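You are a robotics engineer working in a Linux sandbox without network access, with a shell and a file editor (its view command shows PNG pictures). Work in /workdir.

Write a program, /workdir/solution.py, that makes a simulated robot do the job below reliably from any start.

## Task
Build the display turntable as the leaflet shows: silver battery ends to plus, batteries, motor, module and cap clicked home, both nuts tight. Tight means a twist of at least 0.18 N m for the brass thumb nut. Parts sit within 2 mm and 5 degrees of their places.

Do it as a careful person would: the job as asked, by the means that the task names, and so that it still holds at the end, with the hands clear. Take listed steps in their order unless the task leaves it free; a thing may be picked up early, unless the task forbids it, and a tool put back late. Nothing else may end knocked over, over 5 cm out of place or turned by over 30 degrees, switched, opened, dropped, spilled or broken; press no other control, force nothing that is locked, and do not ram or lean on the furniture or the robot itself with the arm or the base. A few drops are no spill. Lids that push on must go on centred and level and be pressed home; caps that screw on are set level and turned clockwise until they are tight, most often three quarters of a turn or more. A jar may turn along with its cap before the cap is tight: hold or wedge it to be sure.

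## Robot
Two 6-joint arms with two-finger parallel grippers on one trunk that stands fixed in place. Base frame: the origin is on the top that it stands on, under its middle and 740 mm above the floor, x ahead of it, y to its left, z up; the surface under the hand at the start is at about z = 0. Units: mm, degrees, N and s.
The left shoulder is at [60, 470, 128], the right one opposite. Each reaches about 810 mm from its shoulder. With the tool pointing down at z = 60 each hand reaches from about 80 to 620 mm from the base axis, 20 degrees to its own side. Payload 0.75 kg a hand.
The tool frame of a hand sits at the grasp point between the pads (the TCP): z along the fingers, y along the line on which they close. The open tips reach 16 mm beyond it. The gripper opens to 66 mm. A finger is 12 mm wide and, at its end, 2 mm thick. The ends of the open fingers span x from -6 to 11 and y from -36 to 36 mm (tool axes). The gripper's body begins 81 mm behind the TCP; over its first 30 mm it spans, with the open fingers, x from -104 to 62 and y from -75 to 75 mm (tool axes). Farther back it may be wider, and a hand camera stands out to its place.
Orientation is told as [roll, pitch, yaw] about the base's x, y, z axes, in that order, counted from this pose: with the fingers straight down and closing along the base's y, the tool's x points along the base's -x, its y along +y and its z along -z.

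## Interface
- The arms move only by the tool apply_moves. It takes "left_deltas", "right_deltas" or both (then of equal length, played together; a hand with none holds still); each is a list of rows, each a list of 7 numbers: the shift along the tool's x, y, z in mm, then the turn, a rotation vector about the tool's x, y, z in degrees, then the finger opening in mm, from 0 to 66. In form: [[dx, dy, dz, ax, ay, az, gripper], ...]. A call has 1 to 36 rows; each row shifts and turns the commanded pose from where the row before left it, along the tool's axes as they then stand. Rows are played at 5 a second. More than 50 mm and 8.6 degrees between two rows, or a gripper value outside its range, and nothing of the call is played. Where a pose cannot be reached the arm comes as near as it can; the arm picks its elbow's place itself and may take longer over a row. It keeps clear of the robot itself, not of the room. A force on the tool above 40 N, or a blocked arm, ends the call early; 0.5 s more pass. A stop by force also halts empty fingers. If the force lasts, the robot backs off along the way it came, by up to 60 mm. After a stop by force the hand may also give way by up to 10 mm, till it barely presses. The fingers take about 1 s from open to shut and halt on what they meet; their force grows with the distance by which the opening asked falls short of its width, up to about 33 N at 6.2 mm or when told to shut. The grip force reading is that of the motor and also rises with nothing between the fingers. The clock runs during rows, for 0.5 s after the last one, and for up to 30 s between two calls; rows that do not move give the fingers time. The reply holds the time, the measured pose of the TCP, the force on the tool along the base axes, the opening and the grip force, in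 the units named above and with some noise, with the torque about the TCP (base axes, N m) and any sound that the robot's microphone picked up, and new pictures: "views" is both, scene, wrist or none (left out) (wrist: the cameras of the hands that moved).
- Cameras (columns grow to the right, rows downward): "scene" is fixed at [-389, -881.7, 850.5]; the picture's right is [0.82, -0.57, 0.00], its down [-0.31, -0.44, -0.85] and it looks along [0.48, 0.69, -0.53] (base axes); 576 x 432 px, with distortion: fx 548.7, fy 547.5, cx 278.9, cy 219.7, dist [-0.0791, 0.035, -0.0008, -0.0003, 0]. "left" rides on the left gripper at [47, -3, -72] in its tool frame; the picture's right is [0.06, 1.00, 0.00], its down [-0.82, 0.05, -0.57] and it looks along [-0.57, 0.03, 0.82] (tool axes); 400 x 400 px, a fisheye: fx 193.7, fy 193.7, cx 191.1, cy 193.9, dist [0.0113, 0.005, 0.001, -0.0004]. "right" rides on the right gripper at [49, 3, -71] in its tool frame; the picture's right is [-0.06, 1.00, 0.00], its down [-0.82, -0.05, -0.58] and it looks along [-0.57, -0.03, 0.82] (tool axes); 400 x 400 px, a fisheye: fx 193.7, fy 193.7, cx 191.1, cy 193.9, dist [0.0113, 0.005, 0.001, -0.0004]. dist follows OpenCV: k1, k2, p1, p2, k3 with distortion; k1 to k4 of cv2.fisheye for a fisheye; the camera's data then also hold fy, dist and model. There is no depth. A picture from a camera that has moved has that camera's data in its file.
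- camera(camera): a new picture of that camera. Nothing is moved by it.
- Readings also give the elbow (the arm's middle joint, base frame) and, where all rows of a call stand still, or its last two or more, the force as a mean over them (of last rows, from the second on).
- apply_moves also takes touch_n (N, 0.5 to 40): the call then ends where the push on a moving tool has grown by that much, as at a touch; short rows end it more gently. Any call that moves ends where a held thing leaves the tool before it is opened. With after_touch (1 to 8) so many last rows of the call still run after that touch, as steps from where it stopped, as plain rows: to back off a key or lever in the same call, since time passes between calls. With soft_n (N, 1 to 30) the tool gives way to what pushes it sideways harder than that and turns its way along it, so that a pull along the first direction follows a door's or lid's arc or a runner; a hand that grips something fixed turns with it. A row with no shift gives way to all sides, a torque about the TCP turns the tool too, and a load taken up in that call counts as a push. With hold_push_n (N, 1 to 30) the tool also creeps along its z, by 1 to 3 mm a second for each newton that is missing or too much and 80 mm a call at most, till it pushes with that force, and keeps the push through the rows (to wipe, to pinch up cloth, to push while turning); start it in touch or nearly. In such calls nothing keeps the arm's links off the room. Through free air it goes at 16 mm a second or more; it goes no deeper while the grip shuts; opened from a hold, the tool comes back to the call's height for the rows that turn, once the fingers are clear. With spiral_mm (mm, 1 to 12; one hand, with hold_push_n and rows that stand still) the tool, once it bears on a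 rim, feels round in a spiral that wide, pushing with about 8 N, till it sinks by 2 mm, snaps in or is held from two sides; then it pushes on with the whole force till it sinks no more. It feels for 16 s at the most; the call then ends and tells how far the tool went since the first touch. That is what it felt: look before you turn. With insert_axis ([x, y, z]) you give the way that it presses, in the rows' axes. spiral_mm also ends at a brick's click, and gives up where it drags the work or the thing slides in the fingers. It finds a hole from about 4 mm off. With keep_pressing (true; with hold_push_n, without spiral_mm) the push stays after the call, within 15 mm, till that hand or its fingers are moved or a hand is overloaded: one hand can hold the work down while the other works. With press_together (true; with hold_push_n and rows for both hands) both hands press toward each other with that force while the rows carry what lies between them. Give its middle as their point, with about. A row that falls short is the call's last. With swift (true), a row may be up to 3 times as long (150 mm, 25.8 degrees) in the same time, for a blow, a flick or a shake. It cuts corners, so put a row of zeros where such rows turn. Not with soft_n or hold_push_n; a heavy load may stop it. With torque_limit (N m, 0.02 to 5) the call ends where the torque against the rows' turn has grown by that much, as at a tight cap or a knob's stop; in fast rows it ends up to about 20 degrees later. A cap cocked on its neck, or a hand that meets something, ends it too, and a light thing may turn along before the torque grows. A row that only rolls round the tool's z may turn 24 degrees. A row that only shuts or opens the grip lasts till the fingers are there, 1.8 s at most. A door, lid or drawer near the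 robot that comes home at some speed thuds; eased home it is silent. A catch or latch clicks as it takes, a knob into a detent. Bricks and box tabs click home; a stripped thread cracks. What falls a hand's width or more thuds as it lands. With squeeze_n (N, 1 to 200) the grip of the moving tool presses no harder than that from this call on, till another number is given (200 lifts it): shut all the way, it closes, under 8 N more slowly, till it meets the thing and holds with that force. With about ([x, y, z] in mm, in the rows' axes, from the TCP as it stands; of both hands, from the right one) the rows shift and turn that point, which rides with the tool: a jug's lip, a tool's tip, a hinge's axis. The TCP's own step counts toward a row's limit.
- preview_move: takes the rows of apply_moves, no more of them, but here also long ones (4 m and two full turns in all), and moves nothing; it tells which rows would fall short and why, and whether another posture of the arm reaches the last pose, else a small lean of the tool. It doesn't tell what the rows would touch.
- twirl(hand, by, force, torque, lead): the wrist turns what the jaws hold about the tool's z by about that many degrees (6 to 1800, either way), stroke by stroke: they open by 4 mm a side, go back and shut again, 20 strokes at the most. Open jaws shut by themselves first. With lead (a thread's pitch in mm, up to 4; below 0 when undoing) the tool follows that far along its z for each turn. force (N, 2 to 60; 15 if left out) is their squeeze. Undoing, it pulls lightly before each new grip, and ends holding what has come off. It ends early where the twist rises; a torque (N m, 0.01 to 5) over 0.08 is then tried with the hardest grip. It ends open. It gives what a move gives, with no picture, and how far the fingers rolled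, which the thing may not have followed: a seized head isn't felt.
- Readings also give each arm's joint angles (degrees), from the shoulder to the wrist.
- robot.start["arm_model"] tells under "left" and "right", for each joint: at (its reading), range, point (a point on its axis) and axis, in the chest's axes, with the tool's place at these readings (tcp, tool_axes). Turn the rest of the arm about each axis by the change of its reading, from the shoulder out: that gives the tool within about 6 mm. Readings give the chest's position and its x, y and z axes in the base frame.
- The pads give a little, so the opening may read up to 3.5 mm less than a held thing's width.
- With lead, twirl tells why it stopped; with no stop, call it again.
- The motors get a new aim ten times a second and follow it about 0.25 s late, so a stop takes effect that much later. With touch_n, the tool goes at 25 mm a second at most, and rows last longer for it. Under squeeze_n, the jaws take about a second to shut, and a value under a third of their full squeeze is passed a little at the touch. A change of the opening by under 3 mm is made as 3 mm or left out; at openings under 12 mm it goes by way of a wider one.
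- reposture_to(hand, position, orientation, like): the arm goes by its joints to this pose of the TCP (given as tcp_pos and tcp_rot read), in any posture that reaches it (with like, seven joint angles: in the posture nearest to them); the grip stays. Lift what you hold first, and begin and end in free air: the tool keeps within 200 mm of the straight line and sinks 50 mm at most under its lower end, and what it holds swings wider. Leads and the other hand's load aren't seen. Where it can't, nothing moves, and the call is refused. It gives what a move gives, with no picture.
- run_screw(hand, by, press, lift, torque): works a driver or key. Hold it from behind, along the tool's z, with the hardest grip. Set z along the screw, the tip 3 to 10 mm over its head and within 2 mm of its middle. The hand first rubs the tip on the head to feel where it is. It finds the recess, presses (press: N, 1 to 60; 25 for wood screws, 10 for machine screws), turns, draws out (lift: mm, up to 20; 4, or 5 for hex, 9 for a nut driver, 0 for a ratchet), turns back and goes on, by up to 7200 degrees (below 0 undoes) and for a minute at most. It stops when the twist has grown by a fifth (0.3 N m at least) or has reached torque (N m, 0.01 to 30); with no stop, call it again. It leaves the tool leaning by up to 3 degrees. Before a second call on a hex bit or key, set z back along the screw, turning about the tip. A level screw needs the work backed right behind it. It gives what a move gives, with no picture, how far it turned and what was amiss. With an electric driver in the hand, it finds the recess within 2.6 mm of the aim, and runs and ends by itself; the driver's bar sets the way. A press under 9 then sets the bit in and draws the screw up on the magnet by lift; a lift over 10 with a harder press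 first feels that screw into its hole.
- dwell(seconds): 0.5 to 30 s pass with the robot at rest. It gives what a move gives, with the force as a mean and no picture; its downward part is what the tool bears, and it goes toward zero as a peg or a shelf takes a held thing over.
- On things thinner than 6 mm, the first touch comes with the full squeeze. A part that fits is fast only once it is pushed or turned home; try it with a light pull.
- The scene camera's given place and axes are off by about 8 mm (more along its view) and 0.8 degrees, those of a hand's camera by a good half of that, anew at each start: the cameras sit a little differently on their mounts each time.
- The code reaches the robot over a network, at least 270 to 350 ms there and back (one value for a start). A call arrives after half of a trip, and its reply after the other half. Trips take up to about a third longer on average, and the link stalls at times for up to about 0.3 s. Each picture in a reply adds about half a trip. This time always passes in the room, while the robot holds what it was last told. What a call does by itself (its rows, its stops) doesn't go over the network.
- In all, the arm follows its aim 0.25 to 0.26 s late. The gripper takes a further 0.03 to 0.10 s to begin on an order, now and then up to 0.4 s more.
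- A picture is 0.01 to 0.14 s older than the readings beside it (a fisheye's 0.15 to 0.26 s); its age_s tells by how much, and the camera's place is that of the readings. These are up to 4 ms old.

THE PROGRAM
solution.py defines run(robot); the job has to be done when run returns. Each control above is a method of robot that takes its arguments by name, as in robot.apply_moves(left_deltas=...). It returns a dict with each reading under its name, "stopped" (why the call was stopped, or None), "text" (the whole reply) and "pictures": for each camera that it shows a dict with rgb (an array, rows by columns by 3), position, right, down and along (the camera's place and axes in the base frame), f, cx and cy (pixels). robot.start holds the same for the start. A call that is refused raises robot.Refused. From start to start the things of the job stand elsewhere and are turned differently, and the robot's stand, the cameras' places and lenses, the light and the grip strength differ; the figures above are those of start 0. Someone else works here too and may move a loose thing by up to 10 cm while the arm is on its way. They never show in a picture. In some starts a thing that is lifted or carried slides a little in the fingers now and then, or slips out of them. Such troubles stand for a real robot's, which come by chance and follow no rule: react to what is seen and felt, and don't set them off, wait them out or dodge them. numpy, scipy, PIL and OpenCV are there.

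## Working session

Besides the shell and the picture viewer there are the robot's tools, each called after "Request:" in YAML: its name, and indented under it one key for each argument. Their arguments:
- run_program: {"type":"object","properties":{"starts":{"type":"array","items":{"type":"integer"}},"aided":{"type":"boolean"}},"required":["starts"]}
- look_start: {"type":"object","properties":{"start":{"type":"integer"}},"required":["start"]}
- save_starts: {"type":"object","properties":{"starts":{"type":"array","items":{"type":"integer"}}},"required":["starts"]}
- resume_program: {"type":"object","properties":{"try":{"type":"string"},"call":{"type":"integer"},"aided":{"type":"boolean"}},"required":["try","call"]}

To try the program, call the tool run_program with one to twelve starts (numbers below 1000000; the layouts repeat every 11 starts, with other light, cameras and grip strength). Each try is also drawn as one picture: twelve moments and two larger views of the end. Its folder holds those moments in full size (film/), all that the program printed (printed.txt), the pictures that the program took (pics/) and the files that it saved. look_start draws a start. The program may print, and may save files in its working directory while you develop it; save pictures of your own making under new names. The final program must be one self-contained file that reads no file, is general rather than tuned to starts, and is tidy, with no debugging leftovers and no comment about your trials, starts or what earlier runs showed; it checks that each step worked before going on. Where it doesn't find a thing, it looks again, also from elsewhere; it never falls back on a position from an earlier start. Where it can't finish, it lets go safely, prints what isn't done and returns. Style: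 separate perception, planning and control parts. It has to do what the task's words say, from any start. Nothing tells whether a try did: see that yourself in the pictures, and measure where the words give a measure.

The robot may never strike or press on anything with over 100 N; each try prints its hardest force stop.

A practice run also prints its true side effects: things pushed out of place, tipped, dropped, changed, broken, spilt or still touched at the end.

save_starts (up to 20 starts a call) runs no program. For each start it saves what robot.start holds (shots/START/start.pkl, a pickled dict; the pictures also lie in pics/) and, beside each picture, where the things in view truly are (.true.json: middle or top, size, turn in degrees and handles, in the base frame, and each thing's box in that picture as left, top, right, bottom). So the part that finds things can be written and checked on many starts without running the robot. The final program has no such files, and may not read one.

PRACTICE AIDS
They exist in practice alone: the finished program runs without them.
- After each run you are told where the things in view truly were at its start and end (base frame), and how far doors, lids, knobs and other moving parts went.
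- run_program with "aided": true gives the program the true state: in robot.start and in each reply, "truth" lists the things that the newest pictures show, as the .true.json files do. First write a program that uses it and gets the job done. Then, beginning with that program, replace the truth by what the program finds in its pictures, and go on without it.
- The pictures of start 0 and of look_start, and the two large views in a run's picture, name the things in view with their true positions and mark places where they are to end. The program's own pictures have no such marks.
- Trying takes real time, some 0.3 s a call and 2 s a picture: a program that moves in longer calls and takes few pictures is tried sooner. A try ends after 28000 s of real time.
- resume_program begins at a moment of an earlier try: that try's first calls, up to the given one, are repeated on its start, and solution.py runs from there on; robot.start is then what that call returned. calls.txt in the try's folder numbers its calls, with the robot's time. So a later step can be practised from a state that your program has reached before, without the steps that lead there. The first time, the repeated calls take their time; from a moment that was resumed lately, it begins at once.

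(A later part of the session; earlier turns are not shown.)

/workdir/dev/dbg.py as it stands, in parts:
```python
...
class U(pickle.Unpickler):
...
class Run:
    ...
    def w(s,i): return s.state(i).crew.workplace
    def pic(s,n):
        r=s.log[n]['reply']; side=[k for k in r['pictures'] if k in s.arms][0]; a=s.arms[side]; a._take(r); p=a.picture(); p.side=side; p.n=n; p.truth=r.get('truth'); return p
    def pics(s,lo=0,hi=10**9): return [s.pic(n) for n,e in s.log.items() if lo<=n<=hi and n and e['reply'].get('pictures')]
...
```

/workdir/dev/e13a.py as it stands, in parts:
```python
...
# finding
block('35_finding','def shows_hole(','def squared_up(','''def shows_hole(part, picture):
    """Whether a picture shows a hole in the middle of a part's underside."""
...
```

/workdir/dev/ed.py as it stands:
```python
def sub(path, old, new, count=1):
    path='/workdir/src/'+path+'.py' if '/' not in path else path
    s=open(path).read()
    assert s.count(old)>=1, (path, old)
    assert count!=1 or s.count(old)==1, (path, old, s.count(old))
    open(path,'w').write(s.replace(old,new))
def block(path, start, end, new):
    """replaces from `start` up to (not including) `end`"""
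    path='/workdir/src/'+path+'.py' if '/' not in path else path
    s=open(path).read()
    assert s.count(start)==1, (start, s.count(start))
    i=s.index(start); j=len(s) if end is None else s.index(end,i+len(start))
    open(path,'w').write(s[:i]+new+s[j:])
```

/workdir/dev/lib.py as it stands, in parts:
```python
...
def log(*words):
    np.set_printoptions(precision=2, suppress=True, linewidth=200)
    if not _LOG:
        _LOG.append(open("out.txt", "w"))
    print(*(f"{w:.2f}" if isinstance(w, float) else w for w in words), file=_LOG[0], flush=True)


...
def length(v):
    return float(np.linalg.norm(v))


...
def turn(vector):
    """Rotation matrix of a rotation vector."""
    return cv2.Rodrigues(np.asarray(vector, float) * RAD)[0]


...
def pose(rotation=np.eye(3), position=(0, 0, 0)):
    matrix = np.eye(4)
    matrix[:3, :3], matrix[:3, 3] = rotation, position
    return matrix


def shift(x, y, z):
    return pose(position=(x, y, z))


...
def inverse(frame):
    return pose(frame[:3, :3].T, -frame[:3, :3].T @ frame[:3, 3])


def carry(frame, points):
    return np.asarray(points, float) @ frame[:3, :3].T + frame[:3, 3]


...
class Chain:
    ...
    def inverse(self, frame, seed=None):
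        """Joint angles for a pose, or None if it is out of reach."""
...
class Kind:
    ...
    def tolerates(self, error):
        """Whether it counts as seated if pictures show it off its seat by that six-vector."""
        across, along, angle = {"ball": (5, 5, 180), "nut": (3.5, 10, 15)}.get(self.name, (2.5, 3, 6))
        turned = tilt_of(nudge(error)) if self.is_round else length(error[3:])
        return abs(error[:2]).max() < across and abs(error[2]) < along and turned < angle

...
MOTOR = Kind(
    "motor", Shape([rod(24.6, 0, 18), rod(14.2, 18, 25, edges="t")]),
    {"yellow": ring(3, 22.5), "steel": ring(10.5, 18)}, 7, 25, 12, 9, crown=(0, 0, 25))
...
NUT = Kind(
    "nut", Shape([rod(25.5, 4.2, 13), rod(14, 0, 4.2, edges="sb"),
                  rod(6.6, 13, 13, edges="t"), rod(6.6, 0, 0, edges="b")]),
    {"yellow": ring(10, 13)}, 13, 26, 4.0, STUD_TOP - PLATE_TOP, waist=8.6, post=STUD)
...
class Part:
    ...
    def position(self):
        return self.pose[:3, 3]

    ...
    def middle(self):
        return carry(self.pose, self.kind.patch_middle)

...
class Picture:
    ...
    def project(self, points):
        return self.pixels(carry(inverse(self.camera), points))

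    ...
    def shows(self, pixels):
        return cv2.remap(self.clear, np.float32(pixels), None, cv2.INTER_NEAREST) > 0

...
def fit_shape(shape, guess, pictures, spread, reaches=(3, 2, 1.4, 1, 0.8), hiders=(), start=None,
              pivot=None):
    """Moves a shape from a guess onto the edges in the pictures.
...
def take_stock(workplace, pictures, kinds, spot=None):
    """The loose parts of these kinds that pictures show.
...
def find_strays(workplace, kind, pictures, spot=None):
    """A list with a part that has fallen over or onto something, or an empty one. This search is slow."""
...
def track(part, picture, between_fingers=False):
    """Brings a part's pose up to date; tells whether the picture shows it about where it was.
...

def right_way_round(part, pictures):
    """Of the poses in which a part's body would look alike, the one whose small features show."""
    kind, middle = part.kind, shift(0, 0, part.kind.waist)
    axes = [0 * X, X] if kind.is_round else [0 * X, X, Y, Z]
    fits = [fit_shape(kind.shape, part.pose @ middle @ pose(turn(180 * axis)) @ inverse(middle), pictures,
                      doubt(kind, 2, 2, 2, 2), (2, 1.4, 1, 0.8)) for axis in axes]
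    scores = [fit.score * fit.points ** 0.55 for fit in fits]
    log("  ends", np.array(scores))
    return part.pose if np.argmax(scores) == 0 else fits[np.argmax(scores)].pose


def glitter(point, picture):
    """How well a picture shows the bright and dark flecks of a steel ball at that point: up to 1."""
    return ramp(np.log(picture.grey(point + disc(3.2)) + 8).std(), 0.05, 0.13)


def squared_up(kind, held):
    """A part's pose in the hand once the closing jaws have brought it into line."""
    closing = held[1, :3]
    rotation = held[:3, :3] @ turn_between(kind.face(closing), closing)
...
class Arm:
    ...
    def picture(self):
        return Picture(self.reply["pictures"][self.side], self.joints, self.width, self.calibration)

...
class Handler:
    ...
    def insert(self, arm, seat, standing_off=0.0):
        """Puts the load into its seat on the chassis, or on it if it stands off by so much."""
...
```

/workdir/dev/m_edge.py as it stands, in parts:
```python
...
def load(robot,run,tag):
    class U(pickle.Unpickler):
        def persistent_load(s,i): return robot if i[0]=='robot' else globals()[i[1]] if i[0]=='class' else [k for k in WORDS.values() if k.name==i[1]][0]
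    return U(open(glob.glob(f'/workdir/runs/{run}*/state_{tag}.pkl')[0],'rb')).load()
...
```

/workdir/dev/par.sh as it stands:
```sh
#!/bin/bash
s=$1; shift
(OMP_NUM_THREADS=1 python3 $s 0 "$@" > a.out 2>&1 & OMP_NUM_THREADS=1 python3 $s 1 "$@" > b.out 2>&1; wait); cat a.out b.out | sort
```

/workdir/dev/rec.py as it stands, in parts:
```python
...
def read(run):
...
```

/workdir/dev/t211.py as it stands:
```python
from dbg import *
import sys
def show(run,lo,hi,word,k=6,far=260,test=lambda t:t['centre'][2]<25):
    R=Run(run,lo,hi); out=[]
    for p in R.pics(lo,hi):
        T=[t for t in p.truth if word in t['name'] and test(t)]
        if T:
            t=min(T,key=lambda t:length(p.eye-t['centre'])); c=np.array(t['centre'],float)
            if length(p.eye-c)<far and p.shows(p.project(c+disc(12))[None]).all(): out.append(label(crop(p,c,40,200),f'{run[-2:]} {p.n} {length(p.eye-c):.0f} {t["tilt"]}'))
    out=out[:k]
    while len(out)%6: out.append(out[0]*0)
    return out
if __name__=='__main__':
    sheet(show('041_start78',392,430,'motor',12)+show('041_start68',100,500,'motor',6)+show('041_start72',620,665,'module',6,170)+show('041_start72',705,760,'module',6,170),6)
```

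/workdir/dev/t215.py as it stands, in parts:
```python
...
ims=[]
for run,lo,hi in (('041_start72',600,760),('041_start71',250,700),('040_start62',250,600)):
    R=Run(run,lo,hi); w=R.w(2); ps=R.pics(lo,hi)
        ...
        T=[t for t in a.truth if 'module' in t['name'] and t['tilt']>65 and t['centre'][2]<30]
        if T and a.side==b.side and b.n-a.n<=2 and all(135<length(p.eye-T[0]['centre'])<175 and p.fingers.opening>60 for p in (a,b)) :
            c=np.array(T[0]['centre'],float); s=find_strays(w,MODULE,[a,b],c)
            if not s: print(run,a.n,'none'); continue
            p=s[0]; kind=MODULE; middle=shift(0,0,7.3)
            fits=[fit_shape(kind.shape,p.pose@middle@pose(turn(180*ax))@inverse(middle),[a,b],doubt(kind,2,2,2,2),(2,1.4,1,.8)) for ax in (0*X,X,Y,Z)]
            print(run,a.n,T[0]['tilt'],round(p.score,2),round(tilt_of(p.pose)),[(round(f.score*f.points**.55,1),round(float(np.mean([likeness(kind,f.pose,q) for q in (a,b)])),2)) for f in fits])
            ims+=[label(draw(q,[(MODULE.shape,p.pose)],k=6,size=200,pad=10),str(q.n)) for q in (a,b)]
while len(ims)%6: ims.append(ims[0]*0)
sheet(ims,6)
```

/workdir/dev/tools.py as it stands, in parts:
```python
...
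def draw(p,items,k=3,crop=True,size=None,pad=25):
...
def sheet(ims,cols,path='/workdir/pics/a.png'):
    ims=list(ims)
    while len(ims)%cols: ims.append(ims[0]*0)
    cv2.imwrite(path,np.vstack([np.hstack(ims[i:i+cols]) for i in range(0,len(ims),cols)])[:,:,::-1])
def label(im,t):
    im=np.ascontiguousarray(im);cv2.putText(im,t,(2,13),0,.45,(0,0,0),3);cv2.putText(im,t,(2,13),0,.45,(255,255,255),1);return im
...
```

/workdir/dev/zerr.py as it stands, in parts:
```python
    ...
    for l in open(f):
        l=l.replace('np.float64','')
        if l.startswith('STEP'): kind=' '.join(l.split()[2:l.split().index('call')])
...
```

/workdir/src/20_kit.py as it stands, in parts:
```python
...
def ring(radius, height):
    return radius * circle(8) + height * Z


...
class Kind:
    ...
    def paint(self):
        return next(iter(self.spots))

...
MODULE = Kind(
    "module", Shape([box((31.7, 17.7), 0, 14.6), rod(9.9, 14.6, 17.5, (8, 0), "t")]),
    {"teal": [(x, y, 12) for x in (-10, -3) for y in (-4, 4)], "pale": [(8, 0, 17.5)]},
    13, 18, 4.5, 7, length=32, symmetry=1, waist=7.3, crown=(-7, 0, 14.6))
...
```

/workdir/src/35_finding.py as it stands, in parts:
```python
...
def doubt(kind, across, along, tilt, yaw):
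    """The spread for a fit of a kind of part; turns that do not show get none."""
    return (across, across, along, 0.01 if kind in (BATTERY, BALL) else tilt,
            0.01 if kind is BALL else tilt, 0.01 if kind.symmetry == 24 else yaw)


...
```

```bash
kill -- -$(cat /tmp/bash_jobs.1000/49633f3da351/pid); cd /workdir/dev; grep -n "inspect\|strays\|PLAN\|ends" <(awk '/STEP 2/,/STEP 3/' ../runs/041_start72/out.txt) | sed 's/np.float64//g' | cut -c1-220; grep -n "STEP 2\|STEP 3" ../runs/041_start7[12]/out.txt ../runs/040_start62/out.txt | cut -c1-80; python3 - <<'E'
s=open('t215.py').read()
s=s.replace("for run,lo,hi in (('041_start72',600,760),('041_start71',250,700),('040_start62',250,600)):","for run,lo,hi in [(('041_start72',640,660),('041_start71',250,700)),(('041_start72',712,725),('040_start62',250,600))][int(sys.argv[1])]:\n    done=0")
s=s.replace("if T and a.side","if done<2 and T and a.side").replace("c=np.array(T[0]","done+=1; c=np.array(T[0]").replace("for f in fits])","for f in fits],flush=True)").replace("sheet(ims,6)","pickle.dump(ims,open('ims%s.pkl'%sys.argv[1],'wb'))")
open('t215.py','w').write(s)
E
time timeout 550 ./par.sh t215.py | sed 's/np.float64//g'
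```

```text
3:  strays [([154.0, 207.0, 8.0], 92, (0.42)), ([160.0, 207.0, 14.0], 177, (0.38)), ([160.0, 207.0, 14.0], 177, (0.38))]
4:  inspect left [('motor', [177.8, 113.3, 9.8], 52, (0.51))]
5:  strays [([164.0, 209.0, 19.0], 172, (0.39)), ([164.0, 209.0, 19.0], 172, (0.38)), ([164.0, 209.0, 19.0], 172, (0.38))]
8:  strays [([169.0, 208.0, 8.0], 91, (0.55)), ([169.0, 208.0, 8.0], 92, (0.49)), ([162.0, 208.0, 17.0], 157, (0.43))]
9:  inspect left [('motor', [177.9, 112.1, 8.6], 52, (0.56))]
10:  strays [([158.0, 209.0, 23.0], 107, (0.4)), ([165.0, 209.0, 21.0], 172, (0.39)), ([165.0, 209.0, 21.0], 170, (0.38))]
11:  strays [([169.0, 208.0, 9.0], 91, (0.58)), ([169.0, 208.0, 9.0], 91, (0.58)), ([171.0, 209.0, 10.0], 107, (0.5))]
13:  inspect left [('motor', [178.1, 112.6, 8.8], 52, (0.58))]
14:  strays [([155.0, 207.0, 8.0], 87, (0.44)), ([155.0, 207.0, 8.0], 87, (0.44)), ([165.0, 208.0, 18.0], 169, (0.4))]
15:PLAN module left 10.39 (59.0, 32) (array([231.16, 150.  ,  13.88]), 25.999999999999996)
37:  inspect left [('motor', [177.5, 112.0, 7.7], 51, (0.47))]
38:  strays [([230.0, 151.0, 25.0], 174, (0.45)), ([230.0, 151.0, 25.0], 173, (0.45)), ([230.0, 151.0, 25.0], 172, (0.45))]
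39:PLAN module left 27.81 (137.0, 18) (array([116.52, 156.58,  18.54]), 102.0)
63:  inspect left [('motor', [178.3, 111.7, 7.1], 52, (0.56))]
64:  strays [([123.0, 151.0, 15.0], 89, (0.27)), ([123.0, 151.0, 15.0], 89, (0.26)), ([122.0, 150.0, 15.0], 89, (0.24))]
65:  strays [([125.0, 153.0, 15.0], 89, (0.43)), ([125.0, 153.0, 14.0], 89, (0.43)), ([125.0, 153.0, 15.0], 89, (0.43))]
67:  inspect left [('motor', [178.5, 112.1, 7.6], 53, (0.54))]
68:  strays [([116.0, 164.0, 15.0], 92, (0.41)), ([127.0, 151.0, 17.0], 100, (0.39)), ([127.0, 151.0, 17.0], 100, (0.39))]
69:PLAN module left 9.28 (64.0, 18) (array([231.16, 150.  ,  16.95]), 25.999999999999996)
95:  inspect left [('motor', [177.7, 112.4, 8.1], 52, (0.53))]
96:  strays [([232.0, 155.0, 24.0], 173, (0.52)), ([232.0, 155.0, 24.0], 173, (0.51)), ([232.0, 155.0, 25.0], 173, (0.51))]
97:PLAN module left 32.20 (138.0, 32) (array([116.52, 156.58,  11.69]), 102.0)
../runs/041_start71/out.txt:140:STEP 2 module call 517 sim 671.50 wall 456.13 cp
../runs/041_start71/out.txt:252:STEP 3 motor call 669 sim 1129.10 wall 876.81 cp
../runs/041_start72/out.txt:172:STEP 2 module call 593 sim 795.60 wall 604.03 cp
../runs/041_start72/out.txt:291:STEP 3 motor call 782 sim 1643.70 wall 1494.42 c
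../runs/040_start62/out.txt:165:STEP 2 module call 262 sim 628.90 wall 343.01 cp
../runs/040_start62/out.txt:288:STEP 3 motor call 428 sim 1118.20 wall 763.77 cp
040_start62 290 90 0.43 101 [(9.7, 0.8), (9.9, 0.6), (10.2, 0.6), (9.5, 0.8)]
040_start62 291 90 0.56 86 [(10.5, 0.6), (11.1, 0.6), (11.3, 0.7), (10.1, 0.8)]
041_start71 541 90 0.45 95 [(11.0, 0.8), (11.1, 0.64), (10.8, 0.6), (11.0, 0.8)]
041_start71 542 90 0.49 98 [(10.9, 0.8), (10.7, 0.63), (10.8, 0.6), (11.0, 0.8)]
041_start72 647 90 0.57 92 [(10.9, 0.9), (10.2, 0.6), (10.1, 0.63), (10.3, 0.8)]
041_start72 652 90 0.57 93 [(10.5, 0.97), (10.1, 0.8), (10.1, 0.8), (9.9, 0.6)]
041_start72 714 none
041_start72 719 90 0.53 91 [(10.4, 1.0), (9.4, 0.8), (9.8, 0.8), (10.7, 0.61)]
real	3m16.749s
user	6m19.384s
sys	0m0.426s
```

```bash
cd /workdir/dev; python3 - <<'E'
s=open('t215.py').read()
s=s.replace("ims=[]","ims=[]; cases=[]; lib.unexplained_patches=lambda *a,f=lib.unexplained_patches:f(*a)[:1]",1).replace("p=s[0]; kind","p=s[0]; cases.append((run,a.n,p.pose,[a,b])); kind").replace("done<2","done<3")
s=s.replace("pickle.dump(ims,open('ims%s.pkl'%sys.argv[1],'wb'))","[q.__dict__.update(_slopes={}) for c in cases for q in c[3]]; pickle.dump(cases,open('modcases%s.pkl'%sys.argv[1],'wb'))")
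open('t215.py','w').write(s)
E
time timeout 550 ./par.sh t215.py | sed 's/np.float64//g'
cat > t216.py <<'E'
from dbg import *
ims=[]
for i in (0,1):
  for run,n,pose0,ps in pickle.load(open(f'modcases{i}.pkl','rb')):
    kind=MODULE; middle=shift(0,0,7.3)
    fits=[fit_shape(kind.shape,pose0@middle@pose(turn(180*ax))@inverse(middle),ps,doubt(kind,2,2,2,2),(2,1.4,1,.8)) for ax in (0*X,X,Y,Z)]
    kn=[[round(float(q.paint('pale',q.project(carry(f.pose,ring(3.5,16.6)+8*X))[None]).max()),2) for q in ps] for f in fits]
    print(run,n,kn); f=fits[int(np.argmax(np.sum(kn,1)))]
    ims+=[label(draw(q,[(MODULE.shape,f.pose)],k=6,size=200,pad=10),str(q.n)) for q in ps]
while len(ims)%6: ims.append(ims[0]*0)
sheet(ims,6)
E
python3 t216.py
```

```text
040_start62 290 90 0.43 101 [(9.7, 0.8), (9.9, 0.6), (10.2, 0.6), (9.5, 0.8)]
040_start62 291 90 0.56 86 [(10.5, 0.6), (11.1, 0.6), (11.3, 0.7), (10.1, 0.8)]
040_start62 320 90 0.63 91 [(13.0, 0.9), (12.1, 0.6), (12.0, 0.6), (12.3, 0.9)]
041_start71 541 90 0.45 95 [(11.0, 0.8), (11.1, 0.64), (10.8, 0.6), (11.0, 0.8)]
041_start71 542 90 0.49 98 [(10.9, 0.8), (10.7, 0.63), (10.8, 0.6), (11.0, 0.8)]
041_start71 569 171 0.56 75 [(11.4, 0.99), (12.5, 0.74), (11.0, 0.8), (11.2, 0.8)]
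041_start72 647 90 0.57 92 [(10.9, 0.9), (10.2, 0.6), (10.1, 0.63), (10.3, 0.8)]
041_start72 652 90 0.57 93 [(10.5, 0.97), (10.1, 0.8), (10.1, 0.8), (9.9, 0.6)]
041_start72 653 none
041_start72 714 none
041_start72 719 90 0.53 91 [(10.4, 1.0), (9.4, 0.8), (9.8, 0.8), (10.7, 0.61)]
041_start72 647 [[1.0, 1.0], [1.0, 0.0], [0.74, 0.05], [0.5, 1.0]]
041_start72 652 [[1.0, 1.0], [0.0, 0.35], [0.1, 0.77], [0.23, 0.94]]
041_start71 541 [[0.15, 0.0], [1.0, 0.43], [0.0, 0.0], [0.2, 0.21]]
041_start71 542 [[0.0, 0.0], [0.45, 1.0], [0.0, 0.0], [0.01, 0.05]]
041_start71 569 [[0.79, 0.07], [0.0, 0.0], [0.0, 0.0], [1.0, 1.0]]
041_start72 719 [[1.0, 1.0], [1.0, 0.88], [0.0, 0.0], [1.0, 0.76]]
040_start62 290 [[0.0, 0.0], [0.3, 0.0], [0.0, 0.0], [0.0, 0.16]]
040_start62 291 [[0.0, 0.0], [0.0, 0.01], [0.5, 1.0], [0.0, 0.0]]
040_start62 320 [[0.67, 1.0], [0.0, 0.02], [0.0, 0.0], [1.0, 0.0]]
real	4m48.689s
user	8m29.264s
sys	0m0.468s
```

View /workdir/pics/a.png

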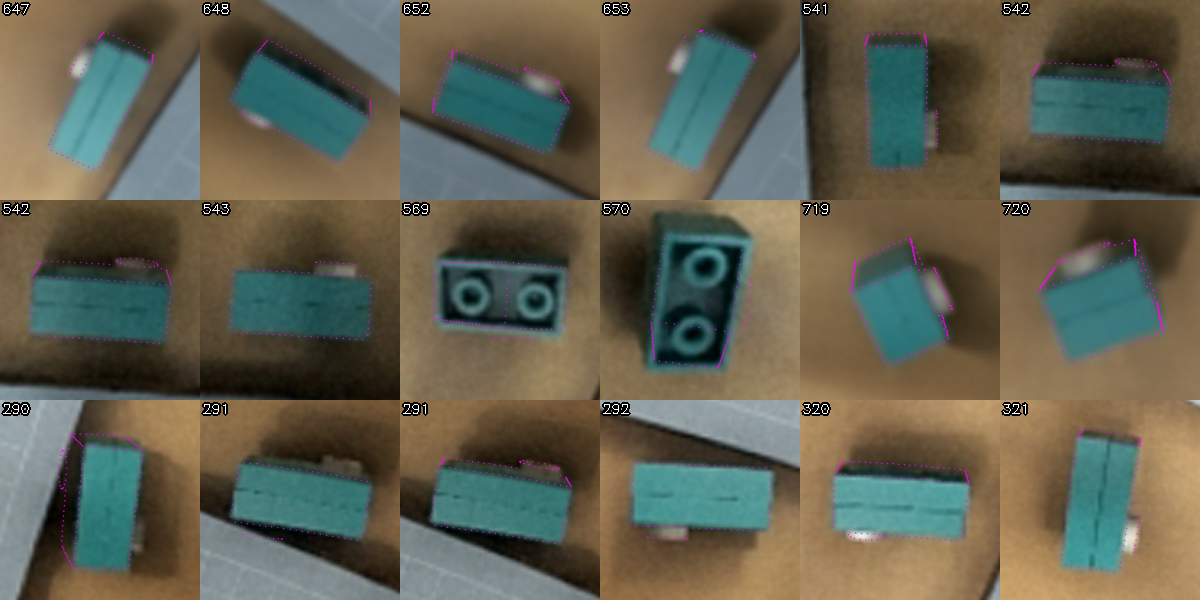

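```bash
cd /workdir && cat > /tmp/e.py <<'E'
import sys; sys.path.insert(0,'/workdir/dev')
from ed import *
block('35_finding','def right_way_round(','def glitter(','''def right_way_round(part, pictures):
    """Of the poses in which the body of a nut or module would look alike, the one whose hub or knob shows."""
    kind, middle = part.kind, shift(0, 0, part.kind.waist)
    fits = [fit_shape(kind.shape, part.pose @ middle @ pose(turn(180 * axis)) @ inverse(middle), pictures,
                      doubt(kind, 2, 2, 2, 2), (2, 1.4, 1, 0.8))
            for axis in ((0 * X, X) if kind is NUT else (0 * X, X, Y, Z))]

    def plainness(fit):
        if kind is NUT:
            return fit.score * fit.points ** 0.55
        knob = carry(fit.pose, kind.spots["pale"] + ring(3.5, -1))
        return sum(picture.paint("pale", picture.project(knob)[None]).mean() for picture in pictures)

    best = max(fits, key=plainness)
    log("  ends", np.array([plainness(fit) for fit in fits]))
    return part.pose if best is fits[0] else best.pose


''')
sub('20_kit','{"ball": (5, 5, 180), "nut": (3.5, 10, 15)}','{"ball": (5, 5, 180), "nut": (3.5, 10, 15)}')
E
python3 /tmp/e.py; python3 build.py dev/m_full.py; cd dev; cat > t217.py <<'E'
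from dbg import *
import lib; lib.log=lambda *a:print(*a)
np.set_printoptions(precision=2,suppress=True)
for i in (0,1):
  for run,n,pose0,ps in pickle.load(open(f'modcases{i}.pkl','rb')):
    print(run,n,end=' '); right_way_round(Part(MODULE,pose0),ps)
R=Run('041_start78',392,430); w=R.w(3); w.loose=[p for p in w.loose if p.kind is not MOTOR]
for a,b in ((403,404),(411,412)):
    ps=[R.pic(a),R.pic(b)]; c=np.array([t for t in ps[0].truth if 'motor' in t['name']][0]['centre'],float)
    print([(p.kind.name,p.position.round(),p.score) for p in take_stock(w,ps,[MOTOR],c)],[(p.position.round(),p.score) for p in find_strays(w,MOTOR,ps,c+10*Z)])
    for n in (409,410):
        p=find_strays(w,MOTOR,ps,c+10*Z); print(track(p[0],R.pic(n)))
    break
E
python3 t217.py | sed 's/np.float64//g' | cut -c1-220; ./par.sh t204.py "motor" | awk '{printf "%s %s %s %s %s|", $2,$3,$5,$6,$7}'; python3 t202.py | sed 's/np.float64//g' | cut -c1-150 | head -40
```

```text
041_start72 647   ends [1.12 0.85 0.68 0.52]
041_start72 652   ends [1.97 0.24 0.55 0.72]
041_start71 541   ends [0.06 1.1  0.   0.13]
041_start71 542   ends [0.   0.96 0.   0.01]
041_start71 569   ends [0.15 0.   0.   2.  ]
041_start72 719   ends [1.93 0.81 0.   1.05]
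040_start62 290   ends [0.   0.01 0.   0.07]
040_start62 291   ends [0.   0.   1.01 0.  ]
040_start62 320   ends [1.11 0.01 0.01 0.28]
  strays [([140.0, 106.0, -3.0], 5, (0.49)), ([140.0, 106.0, -4.0], 5, (0.49)), ([140.0, 106.0, -4.0], 4, (0.49))]
[('nut', array([249., 144.,  12.]), (0.4423010679923642))] [(array([140., 106.,  -3.]), (0.4929922855659544))]
  strays [([140.0, 106.0, -3.0], 5, (0.49)), ([140.0, 106.0, -4.0], 5, (0.49)), ([140.0, 106.0, -4.0], 4, (0.49))]
  track [ 0.02 -0.74 -0.05 -0.44 -0.25  0.  ] 0.5882788441481004 0.5068248503429787 126
True
  strays [([140.0, 106.0, -3.0], 5, (0.49)), ([140.0, 106.0, -4.0], 5, (0.49)), ([140.0, 106.0, -4.0], 4, (0.49))]
  track [ 0.23 -0.57 -0.01 -0.39 -0.16 -0.  ] 0.49873913578182166 0.4296829477504925 126
True
mot 0.71   |mot 0.65   |mot 0.61 FALSE mot 0.37|mot 0.63   |mot 0.71   |mot 0.72   |mot 0.70   |mot 0.59   |mot 0.66   |mot 0.71   |mot 0.70   |mot 0.63   |mot 0.68   |mot 0.62 FALSE mot 0.36|mot 0.67   |mot 0.70   |mot 0.72   |mot 0.67 FALSE mot 0.41|mot 0.65   |mot 0.73   |mot 0.68   |mot 0.70   |mot 0.63   |57 [-3.93 -0.65  2.48  0.63 -1.94  0.  ] 0.6313838789921224 36.940949038608125
   76 150 fit 0.62 y 1.00 pale 1.00 [0.78] [('motor', 0.59, 38, 1), ('nut', 0.59, 0, 11)]
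   344 225 fit 0.63 y 1.00 pale 0.98 [0.81] [('motor', 0.58, 39, 1), ('nut', 0.54, 0, 13)]
   352 226 fit 0.62 y 1.00 pale 1.00 [0.8] [('motor', 0.58, 38, 1), ('nut', 0.45, 37, 5)]
   354 213 fit 0.58 y 1.00 pale 0.98 [0.82] [('motor', 0.54, 37, 1), ('nut', 0.44, 32, 6)]
   366 229 fit 0.68 y 1.00 pale 1.00 [0.84] [('motor', 0.63, 38, 1), ('nut', 0.61, 0, 10)]
   393 185 fit 0.68 y 1.00 pale 1.00 [0.82] [('motor', 0.63, 37, 1), ('nut', 0.59, 0, 11)]
   394 170 fit 0.63 y 1.00 pale 1.00 [0.83] [('motor', 0.6, 36, 0), ('nut', 0.43, 29, 7)]
   398 226 fit 0.60 y 1.00 pale 1.00 [0.82] [('motor', 0.57, 36, 1), ('nut', 0.54, 0, 11)]
   528 165 fit 0.65 y 1.00 pale 1.00 [0.8] [('motor', 0.6, 38, 2), ('nut', 0.58, 0, 11)]
62 [-2.58 -3.21  3.44 -0.51 -0.27 -0.  ] 0.6179899979263751 43.281978162041966
   79 141 fit 0.66 y 1.00 pale 1.00 [0.79] [('motor', 0.63, 44, 1), ('nut', 0.51, 0, 15)]
   169 230 fit 0.65 y 1.00 pale 1.00 [0.81] [('motor', 0.6, 43, 1), ('nut', 0.46, 44, 4)]
   242 187 fit 0.69 y 1.00 pale 1.00 [0.75] [('motor', 0.31, 0, 16), ('nut', 0.16, 0, 38)]
   263 220 fit 0.62 y 1.00 pale 0.98 [0.82] [('motor', 0.57, 44, 1), ('nut', 0.37, 38, 7)]
   277 212 fit 0.65 y 1.00 pale 0.98 [0.81] [('motor', 0.6, 43, 1), ('nut', 0.46, 42, 5)]
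   306 156 fit 0.63 y 1.00 pale 1.00 [0.71] [('motor', 0.59, 44, 1), ('nut', 0.4, 21, 12)]
   353 156 fit 0.61 y 1.00 pale 1.00 [0.79] [('motor', 0.56, 44, 1), ('nut', 0.6, 0, 12)]
   367 166 fit 0.64 y 1.00 pale 1.00 [0.71] [('motor', 0.6, 42, 0), ('nut', 0.41, 24, 13)]
   382 175 fit 0.56 y 1.00 pale 1.00 [0.74] [('motor', 0.53, 45, 0), ('nut', 0.44, 36, 10)]
63 [-8.79  1.22  1.39 -2.59 21.03 -0.03] 0.3630069469755903 16.11444180498133
   79 141 fit 0.45 y 1.00 pale 1.00 [0.79] [('motor', 0.6, 40, 5), ('nut', 0.67, 0, 8)]
   110 157 fit 0.25 y 1.00 pale 0.98 [0.78] [('motor', 0.52, 44, 9), ('nut', 0.47, 34, 5)]
   183 227 fit 0.44 y 0.98 pale 1.00 [0.8] [('motor', 0.6, 0, 9), ('nut', 0.58, 0, 9)]
   500 185 fit 0.31 y 1.00 pale 1.00 [0.75] [('motor', 0.58, 39, 4), ('nut', 0.49, 32, 6)]
   543 227 fit 0.44 y 1.00 pale 0.98 [0.7] [('motor', 0.59, 39, 4), ('nut', 0.42, 35, 6)]
   555 228 fit 0.54 y 1.00 pale 0.98 [0.77] [('motor', 0.57, 38, 4), ('nut', 0.44, 0, 11)]
   568 229 fit 0.45 y 1.00 pale 1.00 [0.84] [('motor', 0.64, 22, 6), ('nut', 0.61, 0, 9)]
   595 202 fit 0.47 y 1.00 pale 1.00 [0.82] [('motor', 0.65, 39, 5), ('nut', 0.6, 0, 8)]
   597 183 fit 0.38 y 1.00 pale 1.00 [0.79] [('motor', 0.61, 39, 4), ('nut', 0.53, 0, 12)]
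56 [-8.73  0.07  2.42  0.62 -0.42 -0.  ] 0.5283544907514078 44.387993993542935
   79 143 fit 0.55 y 1.00 pale 1.00 [0.82] [('motor', 0.52, 46, 2), ('nut', 0.43, 0, 22)]
   215 232 fit 0.54 y 1.00 pale 0.99 [0.71] [('motor', 0.5, 46, 1), ('nut', 0.3, 51, 17)]
   218 231 fit 0.67 y 1.00 pale 1.00 [0.82] [('motor', 0.61, 47, 1), ('nut', 0.45, 0, 13)]
   426 228 fit 0.63 y 1.00 pale 1.00 [0.8] [('motor', 0.59, 45, 1), ('nut', 0.32, 54, 10)]
   452 220 fit 0.60 y 1.00 pale 1.00 [0.84] [('motor', 0.56, 44, 1), ('nut', 0.37, 68, 4)]
   480 225 fit 0.55 y 1.00 pale 1.00 [0.81] [('motor', 0.53, 44, 1), ('nut', 0.33, 28, 12)]
   523 162 fit 0.58 y 1.00 pale 1.00 [0.8] [('motor', 0.55, 43, 2), ('nut', 0.49, 0, 21)]
   524 145 fit 0.63 y 1.00 pale 1.00 [0.81] [('motor', 0.57, 45, 0), ('nut', 0.45, 41, 5)]
66 [-3.46 -0.15  2.55  0.   -1.55  0.  ] 0.47907025138154713 31.55121454204736
```

```bash
cd /workdir; for s in 69 78; do echo "== $s"; awk '/STEP 15/,/END/' runs/041_start$s/out.txt | grep -v "glide" | sed 's/np.float64//g' | cut -c1-190 | head -75; done
```

```text
== 69
STEP 15 cap call 1620 sim 2403.90 wall 1632.93 cpu 109.66
SURVEY 17 [('cap', [385.0, -446.0, 7.0], (0.37))]
  inspect right [('cap', [385.8, -452.3, -3.4], 0, (0.45))]
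  strays [([388.0, -450.0, -3.0], 12, (0.5)), ([386.0, -452.0, 11.0], 165, (0.5)), ([386.0, -452.0, 11.0], 165, (0.49))]
  hole 163.67 [128.83 148.3  158.17]
  hole 161.33 [ 27.63 115.23 151.83]
PLAN cap right 0.34 (0.0, 22) None
  track [-0.71 -0.14  0.02  0.06  0.06  0.  ] 0.37 0.37 79
  track [ 0.87  1.25  0.07 -0.09 -0.12  0.  ] 0.21 0.21 79
  miss [ 0.11 -0.28  0.06] [0.78 0.5  2.99]
  closed 20.50 [1.73 0.72 4.03]
  inhand [ 0.07 -0.74 -0.5  -5.71 -0.03 -0.01] 0.17 0.21
    pic 1659 held [-0.22  0.11 19.43] tilt 0.37 w 20.50 [([313.0, -45.0, 156.0], 90)] ERR right cap| 1.72 2.78 -5.97 -3.27 -0.13
  chassis [-0.38  0.26  0.12  0.01 -0.02  0.  ] 0.78 238
  at [ 0.07 -0.34 10.49]
  down 8.30 
     push 6.00 [-0.38 -1.25  8.24] [-0.17 -0.03  0.13] [-4.5 -6.3  2.1] 
     push 11.00 [-1.59 -3.59  3.55] [-0.79  0.29  0.13] [1.1 4.1 7.7] 
     push 6.00 [-2.24 -4.65 -2.13] [-0.87  0.34  0.18] [2.4 3.2 2.4] 
     push 6.00 [-2.08 -4.57 -3.12] [-0.34  0.08  0.22] [2.6 4.1 8.7] 
     push 11.00 [-2.17 -4.54 -3.33] [-0.25  0.02  0.13] [ 1.2  3.7 14.9] 
     push 16.00 [-2.16 -4.51 -3.45] [-0.16 -0.02  0.14] [ 1.3  2.  18.3] 
     push 21.00 [-2.35 -4.68 -3.66] [-0.07 -0.07  0.14] [ 2.5  4.1 23.8] 
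     push 26.00 [-2.45 -4.88 -3.56] [-0.07 -0.07  0.15] [ 2.8  4.4 28.6] 
     push 31.00 [-2.65 -5.08 -3.96] [-0.07 -0.06  0.15] [ 1.   3.4 32.2] 
     push 33.00 [-2.86 -5.42 -4.05] [-0.16 -0.02  0.15] [-0.5  0.  32. ] 
     push 33.00 [-2.87 -5.52 -4.04] [-0.16 -0.01  0.25] [ 4.1  7.7 36.7] 
  chassis [-0.18 -1.27  0.31  0.02 -0.08 -0.  ] 0.79 621
  seated [ 2.01 -0.05 -0.88 -0.82  4.16 -0.01] 0.19 0.654654 155
  chassis [-0.14  0.16  0.1   0.04 -0.07  0.  ] 0.79 623
  seated [ 3.7  -0.2  -3.26 -0.11  1.8   0.  ] 0.27 0.7446431 113
  chassis [-0.19 -0.12  0.03  0.02 -0.06 -0.  ] 0.79 598
  seated [ 2.81 -0.08 -1.72 -0.46  2.06  0.01] 0.23 0.56460977 118
NOT SEATED?
  strays [([381.0, -16.0, 85.0], 128, (0.51)), ([385.0, -17.0, 85.0], 114, (0.5)), ([385.0, -23.0, 86.0], 115, (0.43))]
TROUBLE the cap has not stayed in its seat
  inspect right []
  strays [([372.0, 19.0, 100.0], 144, (0.22)), ([365.0, 30.0, 59.0], 28, (0.18)), ([370.0, 28.0, 82.0], 147, (0.17))]
  strays [([383.0, -23.0, 63.0], 42, (0.14)), ([382.0, -28.0, 63.0], 43, (0.13)), ([382.0, -25.0, 63.0], 33, (0.1))]
TROUBLE the cap is not where it was seen
SURVEY 20 []
  strays [([255.0, -97.0, 22.0], 137, (0.48)), ([253.0, -127.0, 23.0], 125, (0.38)), ([243.0, -125.0, 16.0], 48, (0.38))]
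  inspect right []
  strays [([296.0, -80.0, 102.0], 87, (0.56)), ([296.0, -80.0, 102.0], 88, (0.56)), ([307.0, -65.0, 97.0], 57, (0.47))]
TROUBLE the cap is not where it was seen
  inspect right []
  strays [([297.0, -80.0, 99.0], 87, (0.56)), ([297.0, -80.0, 99.0], 87, (0.56)), ([297.0, -80.0, 100.0], 87, (0.56))]
  hole 22.00 [30.83 33.63 35.83]
PLAN cap right 15.13 (93.0, 22) (array([188.67,   6.53,  21.31]), 93.50865856013081)
  track [ 0.39 -0.97 -0.25 -0.02 -0.23 -0.  ] 0.46 0.37 81
  track [-0.76  0.51 -0.15 -0.07  0.04  0.  ] 0.49 0.39 81
  miss [ 0.3  -0.99 -1.98] [0.9  0.66 2.5 ]
  closed 19.40 [-1.98 -4.42  0.61]
  inhand [-0.26  0.05 -0.05  0.02  0.01  0.  ] 0.58 0.59
    pic 1749 held [-9.58  0.09  8.2 ] tilt 94.54 w 19.40 [([188.0, 4.0, 58.0], 84)] 
  inspect left [('cap', [186.6, 0.5, 10.4], 0, (0.41))]
  strays [([189.0, 6.0, 20.0], 95, (0.63)), ([188.0, 3.0, 13.0], 8, (0.42)), ([193.0, -2.0, 23.0], 122, (0.41))]
  hole 87.00 [83.3  88.33 94.67]
PLAN cap left 9.08 (63.0, 22) (array([184.04,  45.  ,  14.45]), 25.999999999999996)
  track [-0.82 -0.15  0.    0.28 -0.03  0.  ] 0.71 0.57 81
  track [ 0.23 -0.31  0.03  0.43 -0.13 -0.  ] 0.71 0.57 79
  miss [-0.48  0.86 -0.83] [0.17 0.96 5.11]
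  closed 20.50 [0.78 1.34 3.71]
  inhand [-0.17  0.12 -0.27  1.19  4.5  -0.03] 0.66 0.69
    pic 1783 held [-9.84  0.24 16.13] tilt 27.15 w 20.50 [([187.0, 43.0, 56.0], 29)] 
  inspect left [('cap', [184.5, 41.0, 8.5], 0, (0.69))]
  hole 253.33 [249.43 253.   253.83]
  hole 128.67 [114.8  128.43 142.17]
PLAN cap left 2.67 (14.0, 22) None
  track [-0.32 -0.12 -0.02  0.03  0.19 -0.  ] 0.70 0.70 81
  track [0.05 0.07 0.08 0.6  0.11 0.  ] 0.71 0.6913352 81
  miss [-0.91  0.27 -0.64] [0.35 0.3  2.38]
  closed 20.50 [ 0.47 -0.11  4.89]
  inhand [ 0.09  0.02 -0.11  0.56  0.16  0.01] 0.70 0.70
    pic 1815 held [ 3.06  0.06 20.15] tilt 0.30 w 20.50 [([308.0, -40.0, 150.0], 1)] ERR left cap| -1.00 0.14 -0.76 0.61 -0.80
== 78
STEP 15 cap call 1282 sim 2663.30 wall 1825.21 cpu 140.80
  inspect left [('cap', [198.4, 34.5, 2.4], 0, (0.41))]
  strays [([201.0, 35.0, 7.0], 86, (0.44)), ([201.0, 35.0, 7.0], 86, (0.43)), ([201.0, 35.0, 7.0], 86, (0.41))]
  hole 127.67 [ 64.83 120.2  135.5 ]
  hole 149.00 [ 90.9  134.87 146.  ]
PLAN cap left 0.52 (0.0, 22) None
  track [-0.91 -0.25 -0.01  0.11 -0.15 -0.  ] 0.24 0.24 80
TROUBLE the cap has moved
  inspect left [('cap', [198.3, 34.4, 2.9], 0, (0.36))]
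  strays [([204.0, 40.0, 11.0], 111, (0.36)), ([201.0, 37.0, 6.0], 85, (0.35)), ([204.0, 40.0, 11.0], 110, (0.34))]
  hole 126.33 [ 66.27 122.03 134.17]
  hole 110.67 [ 88.3  110.03 141.  ]
PLAN cap left 0.27 (0.0, 22) None
  track [-3.49 -0.17 -0.11  0.05 -0.03  0.  ] 0.35 0.35 80
  track [-2.22 -0.07  0.07 -0.62  0.2  -0.  ] 0.41 0.41 80
  miss [ 1.89  0.05 -0.07] [ 0.19 -0.57  2.4 ]
  track [ 0.11  0.05  0.05 -0.56  0.03 -0.  ] 0.37 0.37 80
  miss [0.24 0.54 0.16] [ 0.37 -1.22  2.61]
  closed 20.70 [-0.49  0.58  4.4 ]
  inhand [  2.7    0.17   0.45   0.03 -20.4   -0.07] 0.26 0.34
    pic 1313 held [ 1.11  0.42 19.56] tilt 0.23 w 20.70 [([362.0, 111.0, 145.0], 86)] 
  chassis [ 0.21  0.37 -0.1   0.01 -0.02  0.  ] 0.73 255
  at [ 0.88 -0.71 16.51]
  at [ 1.2  -1.02 15.65]
  at [ 1.   -1.37 15.92]
  inhand [  2.91   0.1    0.76   0.03 -22.47  -0.07] 0.25 0.45
  inhand [  3.09   0.18   0.91   0.04 -23.81  -0.09] 0.26 0.41
  SLID [  3.09   0.18   0.91   0.04 -23.81  -0.09]
    pic 1339 held [-1.98  0.6  18.66] tilt 23.81 w 20.40 [([365.0, 110.0, 157.0], 87)] 
  inhand [ 0.17  0.09  0.21  0.   -1.01 -0.  ] 0.51 0.53
    pic 1340 held [-1.98  0.6  18.66] tilt 0.93 w 20.40 [([361.0, 110.0, 145.0], 64)] 
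  chassis [-0.12 -0.21 -0.05 -0.   -0.02  0.  ] 0.78 206
  at [ 0.18 -1.   18.5 ]
  down 18.47 
  inhand [ 0.36  0.08  0.46  0.   -1.27 -0.  ] 0.47 0.51
    pic 1348 held [-1.98  0.6  18.66] tilt 0.79 w 20.70 [([365.0, 111.0, 144.0], 66)] 
  chassis [-0.29 -1.14 -0.07  0.01 -0.03  0.  ] 0.78 211
  at [ 0.25 -0.57 17.15]
  down 17.00 
  inhand [ 0.45  0.07  0.59  0.   -1.47 -0.  ] 0.45 0.50
    pic 1357 held [-1.98  0.6  18.66] tilt 0.59 w 20.70 [([366.0, 109.0, 142.0], 66)] 
  chassis [ 0.3   1.2   0.05  0.   -0.03  0.  ] 0.77 216
  at [-0.5  -1.46 18.1 ]
  at [-0.62 -0.86 17.51]
  down 16.88 
  inhand [-2.8  -0.05 -8.51  0.02 -8.8  -0.02] 0.21 0.33
    pic 1371 held [-1.98  0.6  18.66] tilt 0.34 w 20.70 [([362.0, 113.0, 142.0], 76)] 
  chassis [-0.17  0.08  0.04 -0.01 -0.02 -0.  ] 0.78 208
  at [ 0.07 -1.1  15.68]
  at [-0.19 -0.7  15.75]
  down 15.61 
  inhand [-0.86  0.   -0.31 -0.01  5.97  0.01] 0.24 0.32
    pic 1388 held [-1.98  0.6  18.66] tilt 0.17 w 20.40 [([365.0, 113.0, 142.0], 76)] 
  chassis [-0.39 -0.17 -0.09 -0.01 -0.02 -0.  ] 0.78 211
  at [-0.01 -0.26 16.37]
  down 16.53 
  inhand [-2.9   0.04 -8.74  0.02 -8.39 -0.02] 0.23 0.29
    pic 1397 held [-1.98  0.6  18.66] tilt 0.24 w 20.40 [([363.0, 110.0, 140.0], 76)] 
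  chassis [ 0.53  0.22  0.13 -0.   -0.   -0.  ] 0.78 208
  at [ 0.16  0.   16.01]
  down 15.95 
  inhand [-1.11  0.01 -0.67 -0.01  6.66  0.02] 0.24 0.21
    pic 1405 held [-1.98  0.6  18.66] tilt 0.56 w 20.40 [([365.0, 113.0, 147.0], 77)] 
  chassis [-0.33  0.36 -0.09 -0.01 -0.03 -0.  ] 0.78 214
  at [-0.29 -1.03 16.1 ]
  down 15.78 
TROUBLE the cap does not go into its place
  inhand [-1.3  -0.04  0.28 -0.02 10.98  0.03] 0.23 0.30
    pic 1415 held [-1.98  0.6  18.66] tilt 1.27 w 20.40 [([192.0, -5.0, 45.0], 79)] 
  inspect left [('cap', [186.9, -1.6, -0.5], 0, (0.38))]
  strays [([191.0, 3.0, 7.0], 96, (0.4)), ([191.0, 3.0, 7.0], 96, (0.4)), ([191.0, 3.0, 7.0], 96, (0.4))]
  hole 132.00 [ 89.37 111.1  123.17]
  hole 119.67 [ 54.3  122.97 126.67]
PLAN cap left 0.01 (0.0, 22) None
  track [ 0.16  0.25  0.03 -0.09 -0.03  0.  ] 0.32 0.3142321 80
```

```bash
cd /workdir && for d in runs/03[89]_start* runs/041_start*; do awk '/STEP 15/,/END/' $d/out.txt | grep -m3 "inspect\|strays\|PLAN" | sed 's/np.float64//g' | sed -E "s/.*inspect [a-z]* //; s/.*strays \[\(\[[^]]*\], ([0-9]*), \(([0-9.]*).*/ST \1 \2/; s/PLAN cap [a-z]* ([0-9.]*).*/P \1/" | tr '\n' ' ' | cut -c1-110; echo " $(basename $d) $(awk '/STEP 15/,/END/' $d/out.txt | grep -c TROUBLE)"; done; cd dev; cat > t218.py <<'E'
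from t211 import *
sheet(show('041_start78',1283,1312,'cap',6,200)+show('041_start69',1621,1660,'cap',6,200)+show('041_start78',1416,1450,'cap',6,200),6)
E
python3 t218.py
```

```text
[('cap', [471.6, -141.0, -1.7], 0, (0.49))] ST 95 0.59 P 66.16 
 038_start33 1
[('cap', [318.3, -151.6, 9.3], 0, (0.66))] P 5.18 [('cap', [175.0, -26.5, -4.1], 0, (0.56))] 
 038_start34 0
[('cap', [494.2, -398.2, 5.0], 38, (0.5))] ST 144 0.53 P 4.33 
 038_start35 0
 038_start36 0
[('cap', [462.7, -189.7, 7.8], 0, (0.66))] P 3.25 
 038_start37 0
[('cap', [252.0, -401.4, 4.6], 36, (0.63))] P 4.18 
 038_start38 0
[('cap', [478.4, -405.3, 7.0], 0, (0.72))] P 0.02 
 038_start39 0
[('cap', [485.6, -248.8, 6.6], 0, (0.6))] P 5.00 [('cap', [176.8, 27.4, -1.2], 0, (0.52))] 
 038_start40 0
[('cap', [268.4, -208.7, 8.5], 0, (0.75))] P 5.00 [('cap', [173.3, -30.1, -1.9], 0, (0.74))] 
 038_start41 0
[('cap', [462.3, -264.6, 11.4], 0, (0.66))] P 5.00 [('cap', [199.1, -27.9, -1.8], 0, (0.76))] 
 038_start42 0
 038_start43 0
[('cap', [471.4, -147.6, -1.4], 0, (0.38))] ST 19 0.45 P 51.90 
 039_start44 2
[('cap', [317.8, -152.2, 8.8], 0, (0.69))] P 5.01 [('cap', [175.2, -28.7, -4.4], 0, (0.5))] 
 039_start45 0
 039_start46 0
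[('cap', [330.2, -390.2, 8.1], 0, (0.74))] P 0.01 
 039_start47 0
[('cap', [464.1, -189.7, 7.9], 0, (0.67))] P 2.98 
 039_start48 0
[('cap', [253.3, -401.5, 5.8], 35, (0.55))] P 4.01 
 039_start49 0
[('cap', [478.3, -405.4, 7.8], 0, (0.74))] P 0.02 
 039_start50 0
[('cap', [485.5, -248.5, 8.2], 0, (0.64))] P 5.00 [('cap', [175.9, 27.4, -0.8], 0, (0.69))] 
 039_start51 0
[('cap', [266.9, -208.3, 9.3], 0, (0.77))] P 5.00 [('cap', [174.3, -27.3, -2.8], 0, (0.76))] 
 039_start52 0
[('cap', [461.7, -264.7, 11.6], 0, (0.64))] P 5.00 [('cap', [197.9, -27.9, -1.7], 0, (0.74))] 
 039_start53 0
[('cap', [430.0, -415.2, 9.6], 0, (0.69))] P 0.02 
 039_start54 0
[('cap', [471.4, -141.2, -1.4], 0, (0.48))] ST 98 0.59 P 31.45 
 039_start55 0
[('cap', [492.2, -399.2, 4.3], 34, (0.51))] ST 146 0.52 P 3.54 
 041_start68 0
[('cap', [385.8, -452.3, -3.4], 0, (0.45))] ST 12 0.5 P 0.34 
 041_start69 3
[] ST 99 0.45 P 15.97 
 041_start70 1
[('cap', [252.5, -401.0, 4.7], 38, (0.57))] P 4.44 
 041_start71 0
[('cap', [305.6, -440.5, 1.2], 0, (0.4))] ST 135 0.46 P 5.42 
 041_start72 0
[('cap', [462.5, -312.2, -0.9], 0, (0.38))] ST 95 0.51 P 7.57 
 041_start73 0
[('cap', [201.1, -178.8, 2.7], 32, (0.35))] ST 35 0.44 P 8.60 
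 041_start74 2
[('cap', [463.3, -264.2, 10.5], 0, (0.56))] P 5.00 [('cap', [196.9, -31.0, -1.7], 0, (0.69))] 
 041_start75 0
[('cap', [322.6, -450.2, 4.0], 26, (0.45))] ST 90 0.63 P 8.87 
 041_start76 0
[('cap', [472.3, -140.7, -2.3], 0, (0.42))] ST 91 0.6 P 31.44 
 041_start77 1
[('cap', [198.4, 34.5, 2.4], 0, (0.41))] ST 86 0.44 P 0.52 
 041_start78 4
```

View /workdir/pics/a.png

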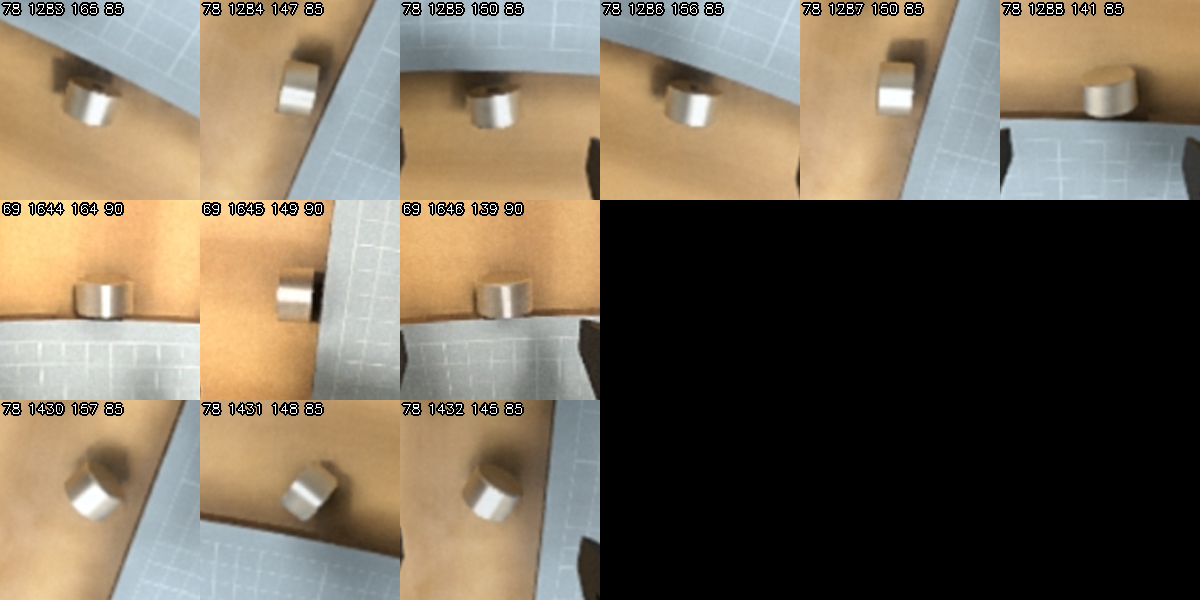

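```bash
cd /workdir/dev; du -sh ../runs/041_start78*/log.pkl; df -h /workdir | tail -1; cat > t219.py <<'E'
from dbg import *
import sys,re,os
cases=[]
for d in sorted(glob.glob('../runs/03[89]_start*')+glob.glob('../runs/041_start*'))[int(sys.argv[1])::2]:
    m=re.search(r'STEP 15 cap call (\d+)',open(d+'/out.txt').read())
    if not m or not os.path.exists(d+'/log.pkl'): continue
    lo=int(m[1]); R=Run(os.path.basename(d),lo,10**6); w=R.w(15); w.loose=[]; ps=R.pics(lo+1); last=-9
    for a,b in zip(ps,ps[1:]):
        T=[t for t in a.truth if 'cap' in t['name'] and t['centre'][2]<30 and 'bottle' not in t['name']]
        if T and a.n>last+1 and a.side==b.side and b.n-a.n<=3 and all(125<length(p.eye-T[0]['centre'])<185 and p.fingers.opening>60 for p in (a,b)):
            for p in (a,b): p.truth=None
            cases.append((d[8:],a.n,w,[a,b],T[0])); last=b.n
pickle.dump(cases,open('capcases%s.pkl'%sys.argv[1],'wb'))
print(len(cases))
E
cat >> dbg.py <<'E'
class Pk(pickle.Pickler):
    def persistent_id(s,o): return ('kind',o.name) if isinstance(o,Kind) else None
def save(o,f): Pk(open(f,'wb')).dump(o)
def load(f): return U(open(f,'rb')).load()
E
sed -i "s/pickle.dump(cases,open('capcases%s.pkl'%sys.argv\[1\],'wb'))/save(cases,'capcases%s.pkl'%sys.argv[1])/" t219.py; time ./par.sh t219.py
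```

```text
173M	../runs/041_start78/log.pkl
/dev/vda        252G   18G   64G  22% /
                  ^^^^^^^
                  ^^^^^^^
    T=[t for t in a.truth if 'cap' in t['name'] and t['centre'][2]<30 and 'bottle' not in t['name']]
    T=[t for t in a.truth if 'cap' in t['name'] and t['centre'][2]<30 and 'bottle' not in t['name']]
  File "/workdir/dev/t219.py", line 9, in <module>
  File "/workdir/dev/t219.py", line 9, in <module>
Traceback (most recent call last):
Traceback (most recent call last):
TypeError: 'NoneType' object is not iterable
TypeError: 'NoneType' object is not iterable
real	0m0.636s
user	0m0.959s
sys	0m0.205s
```

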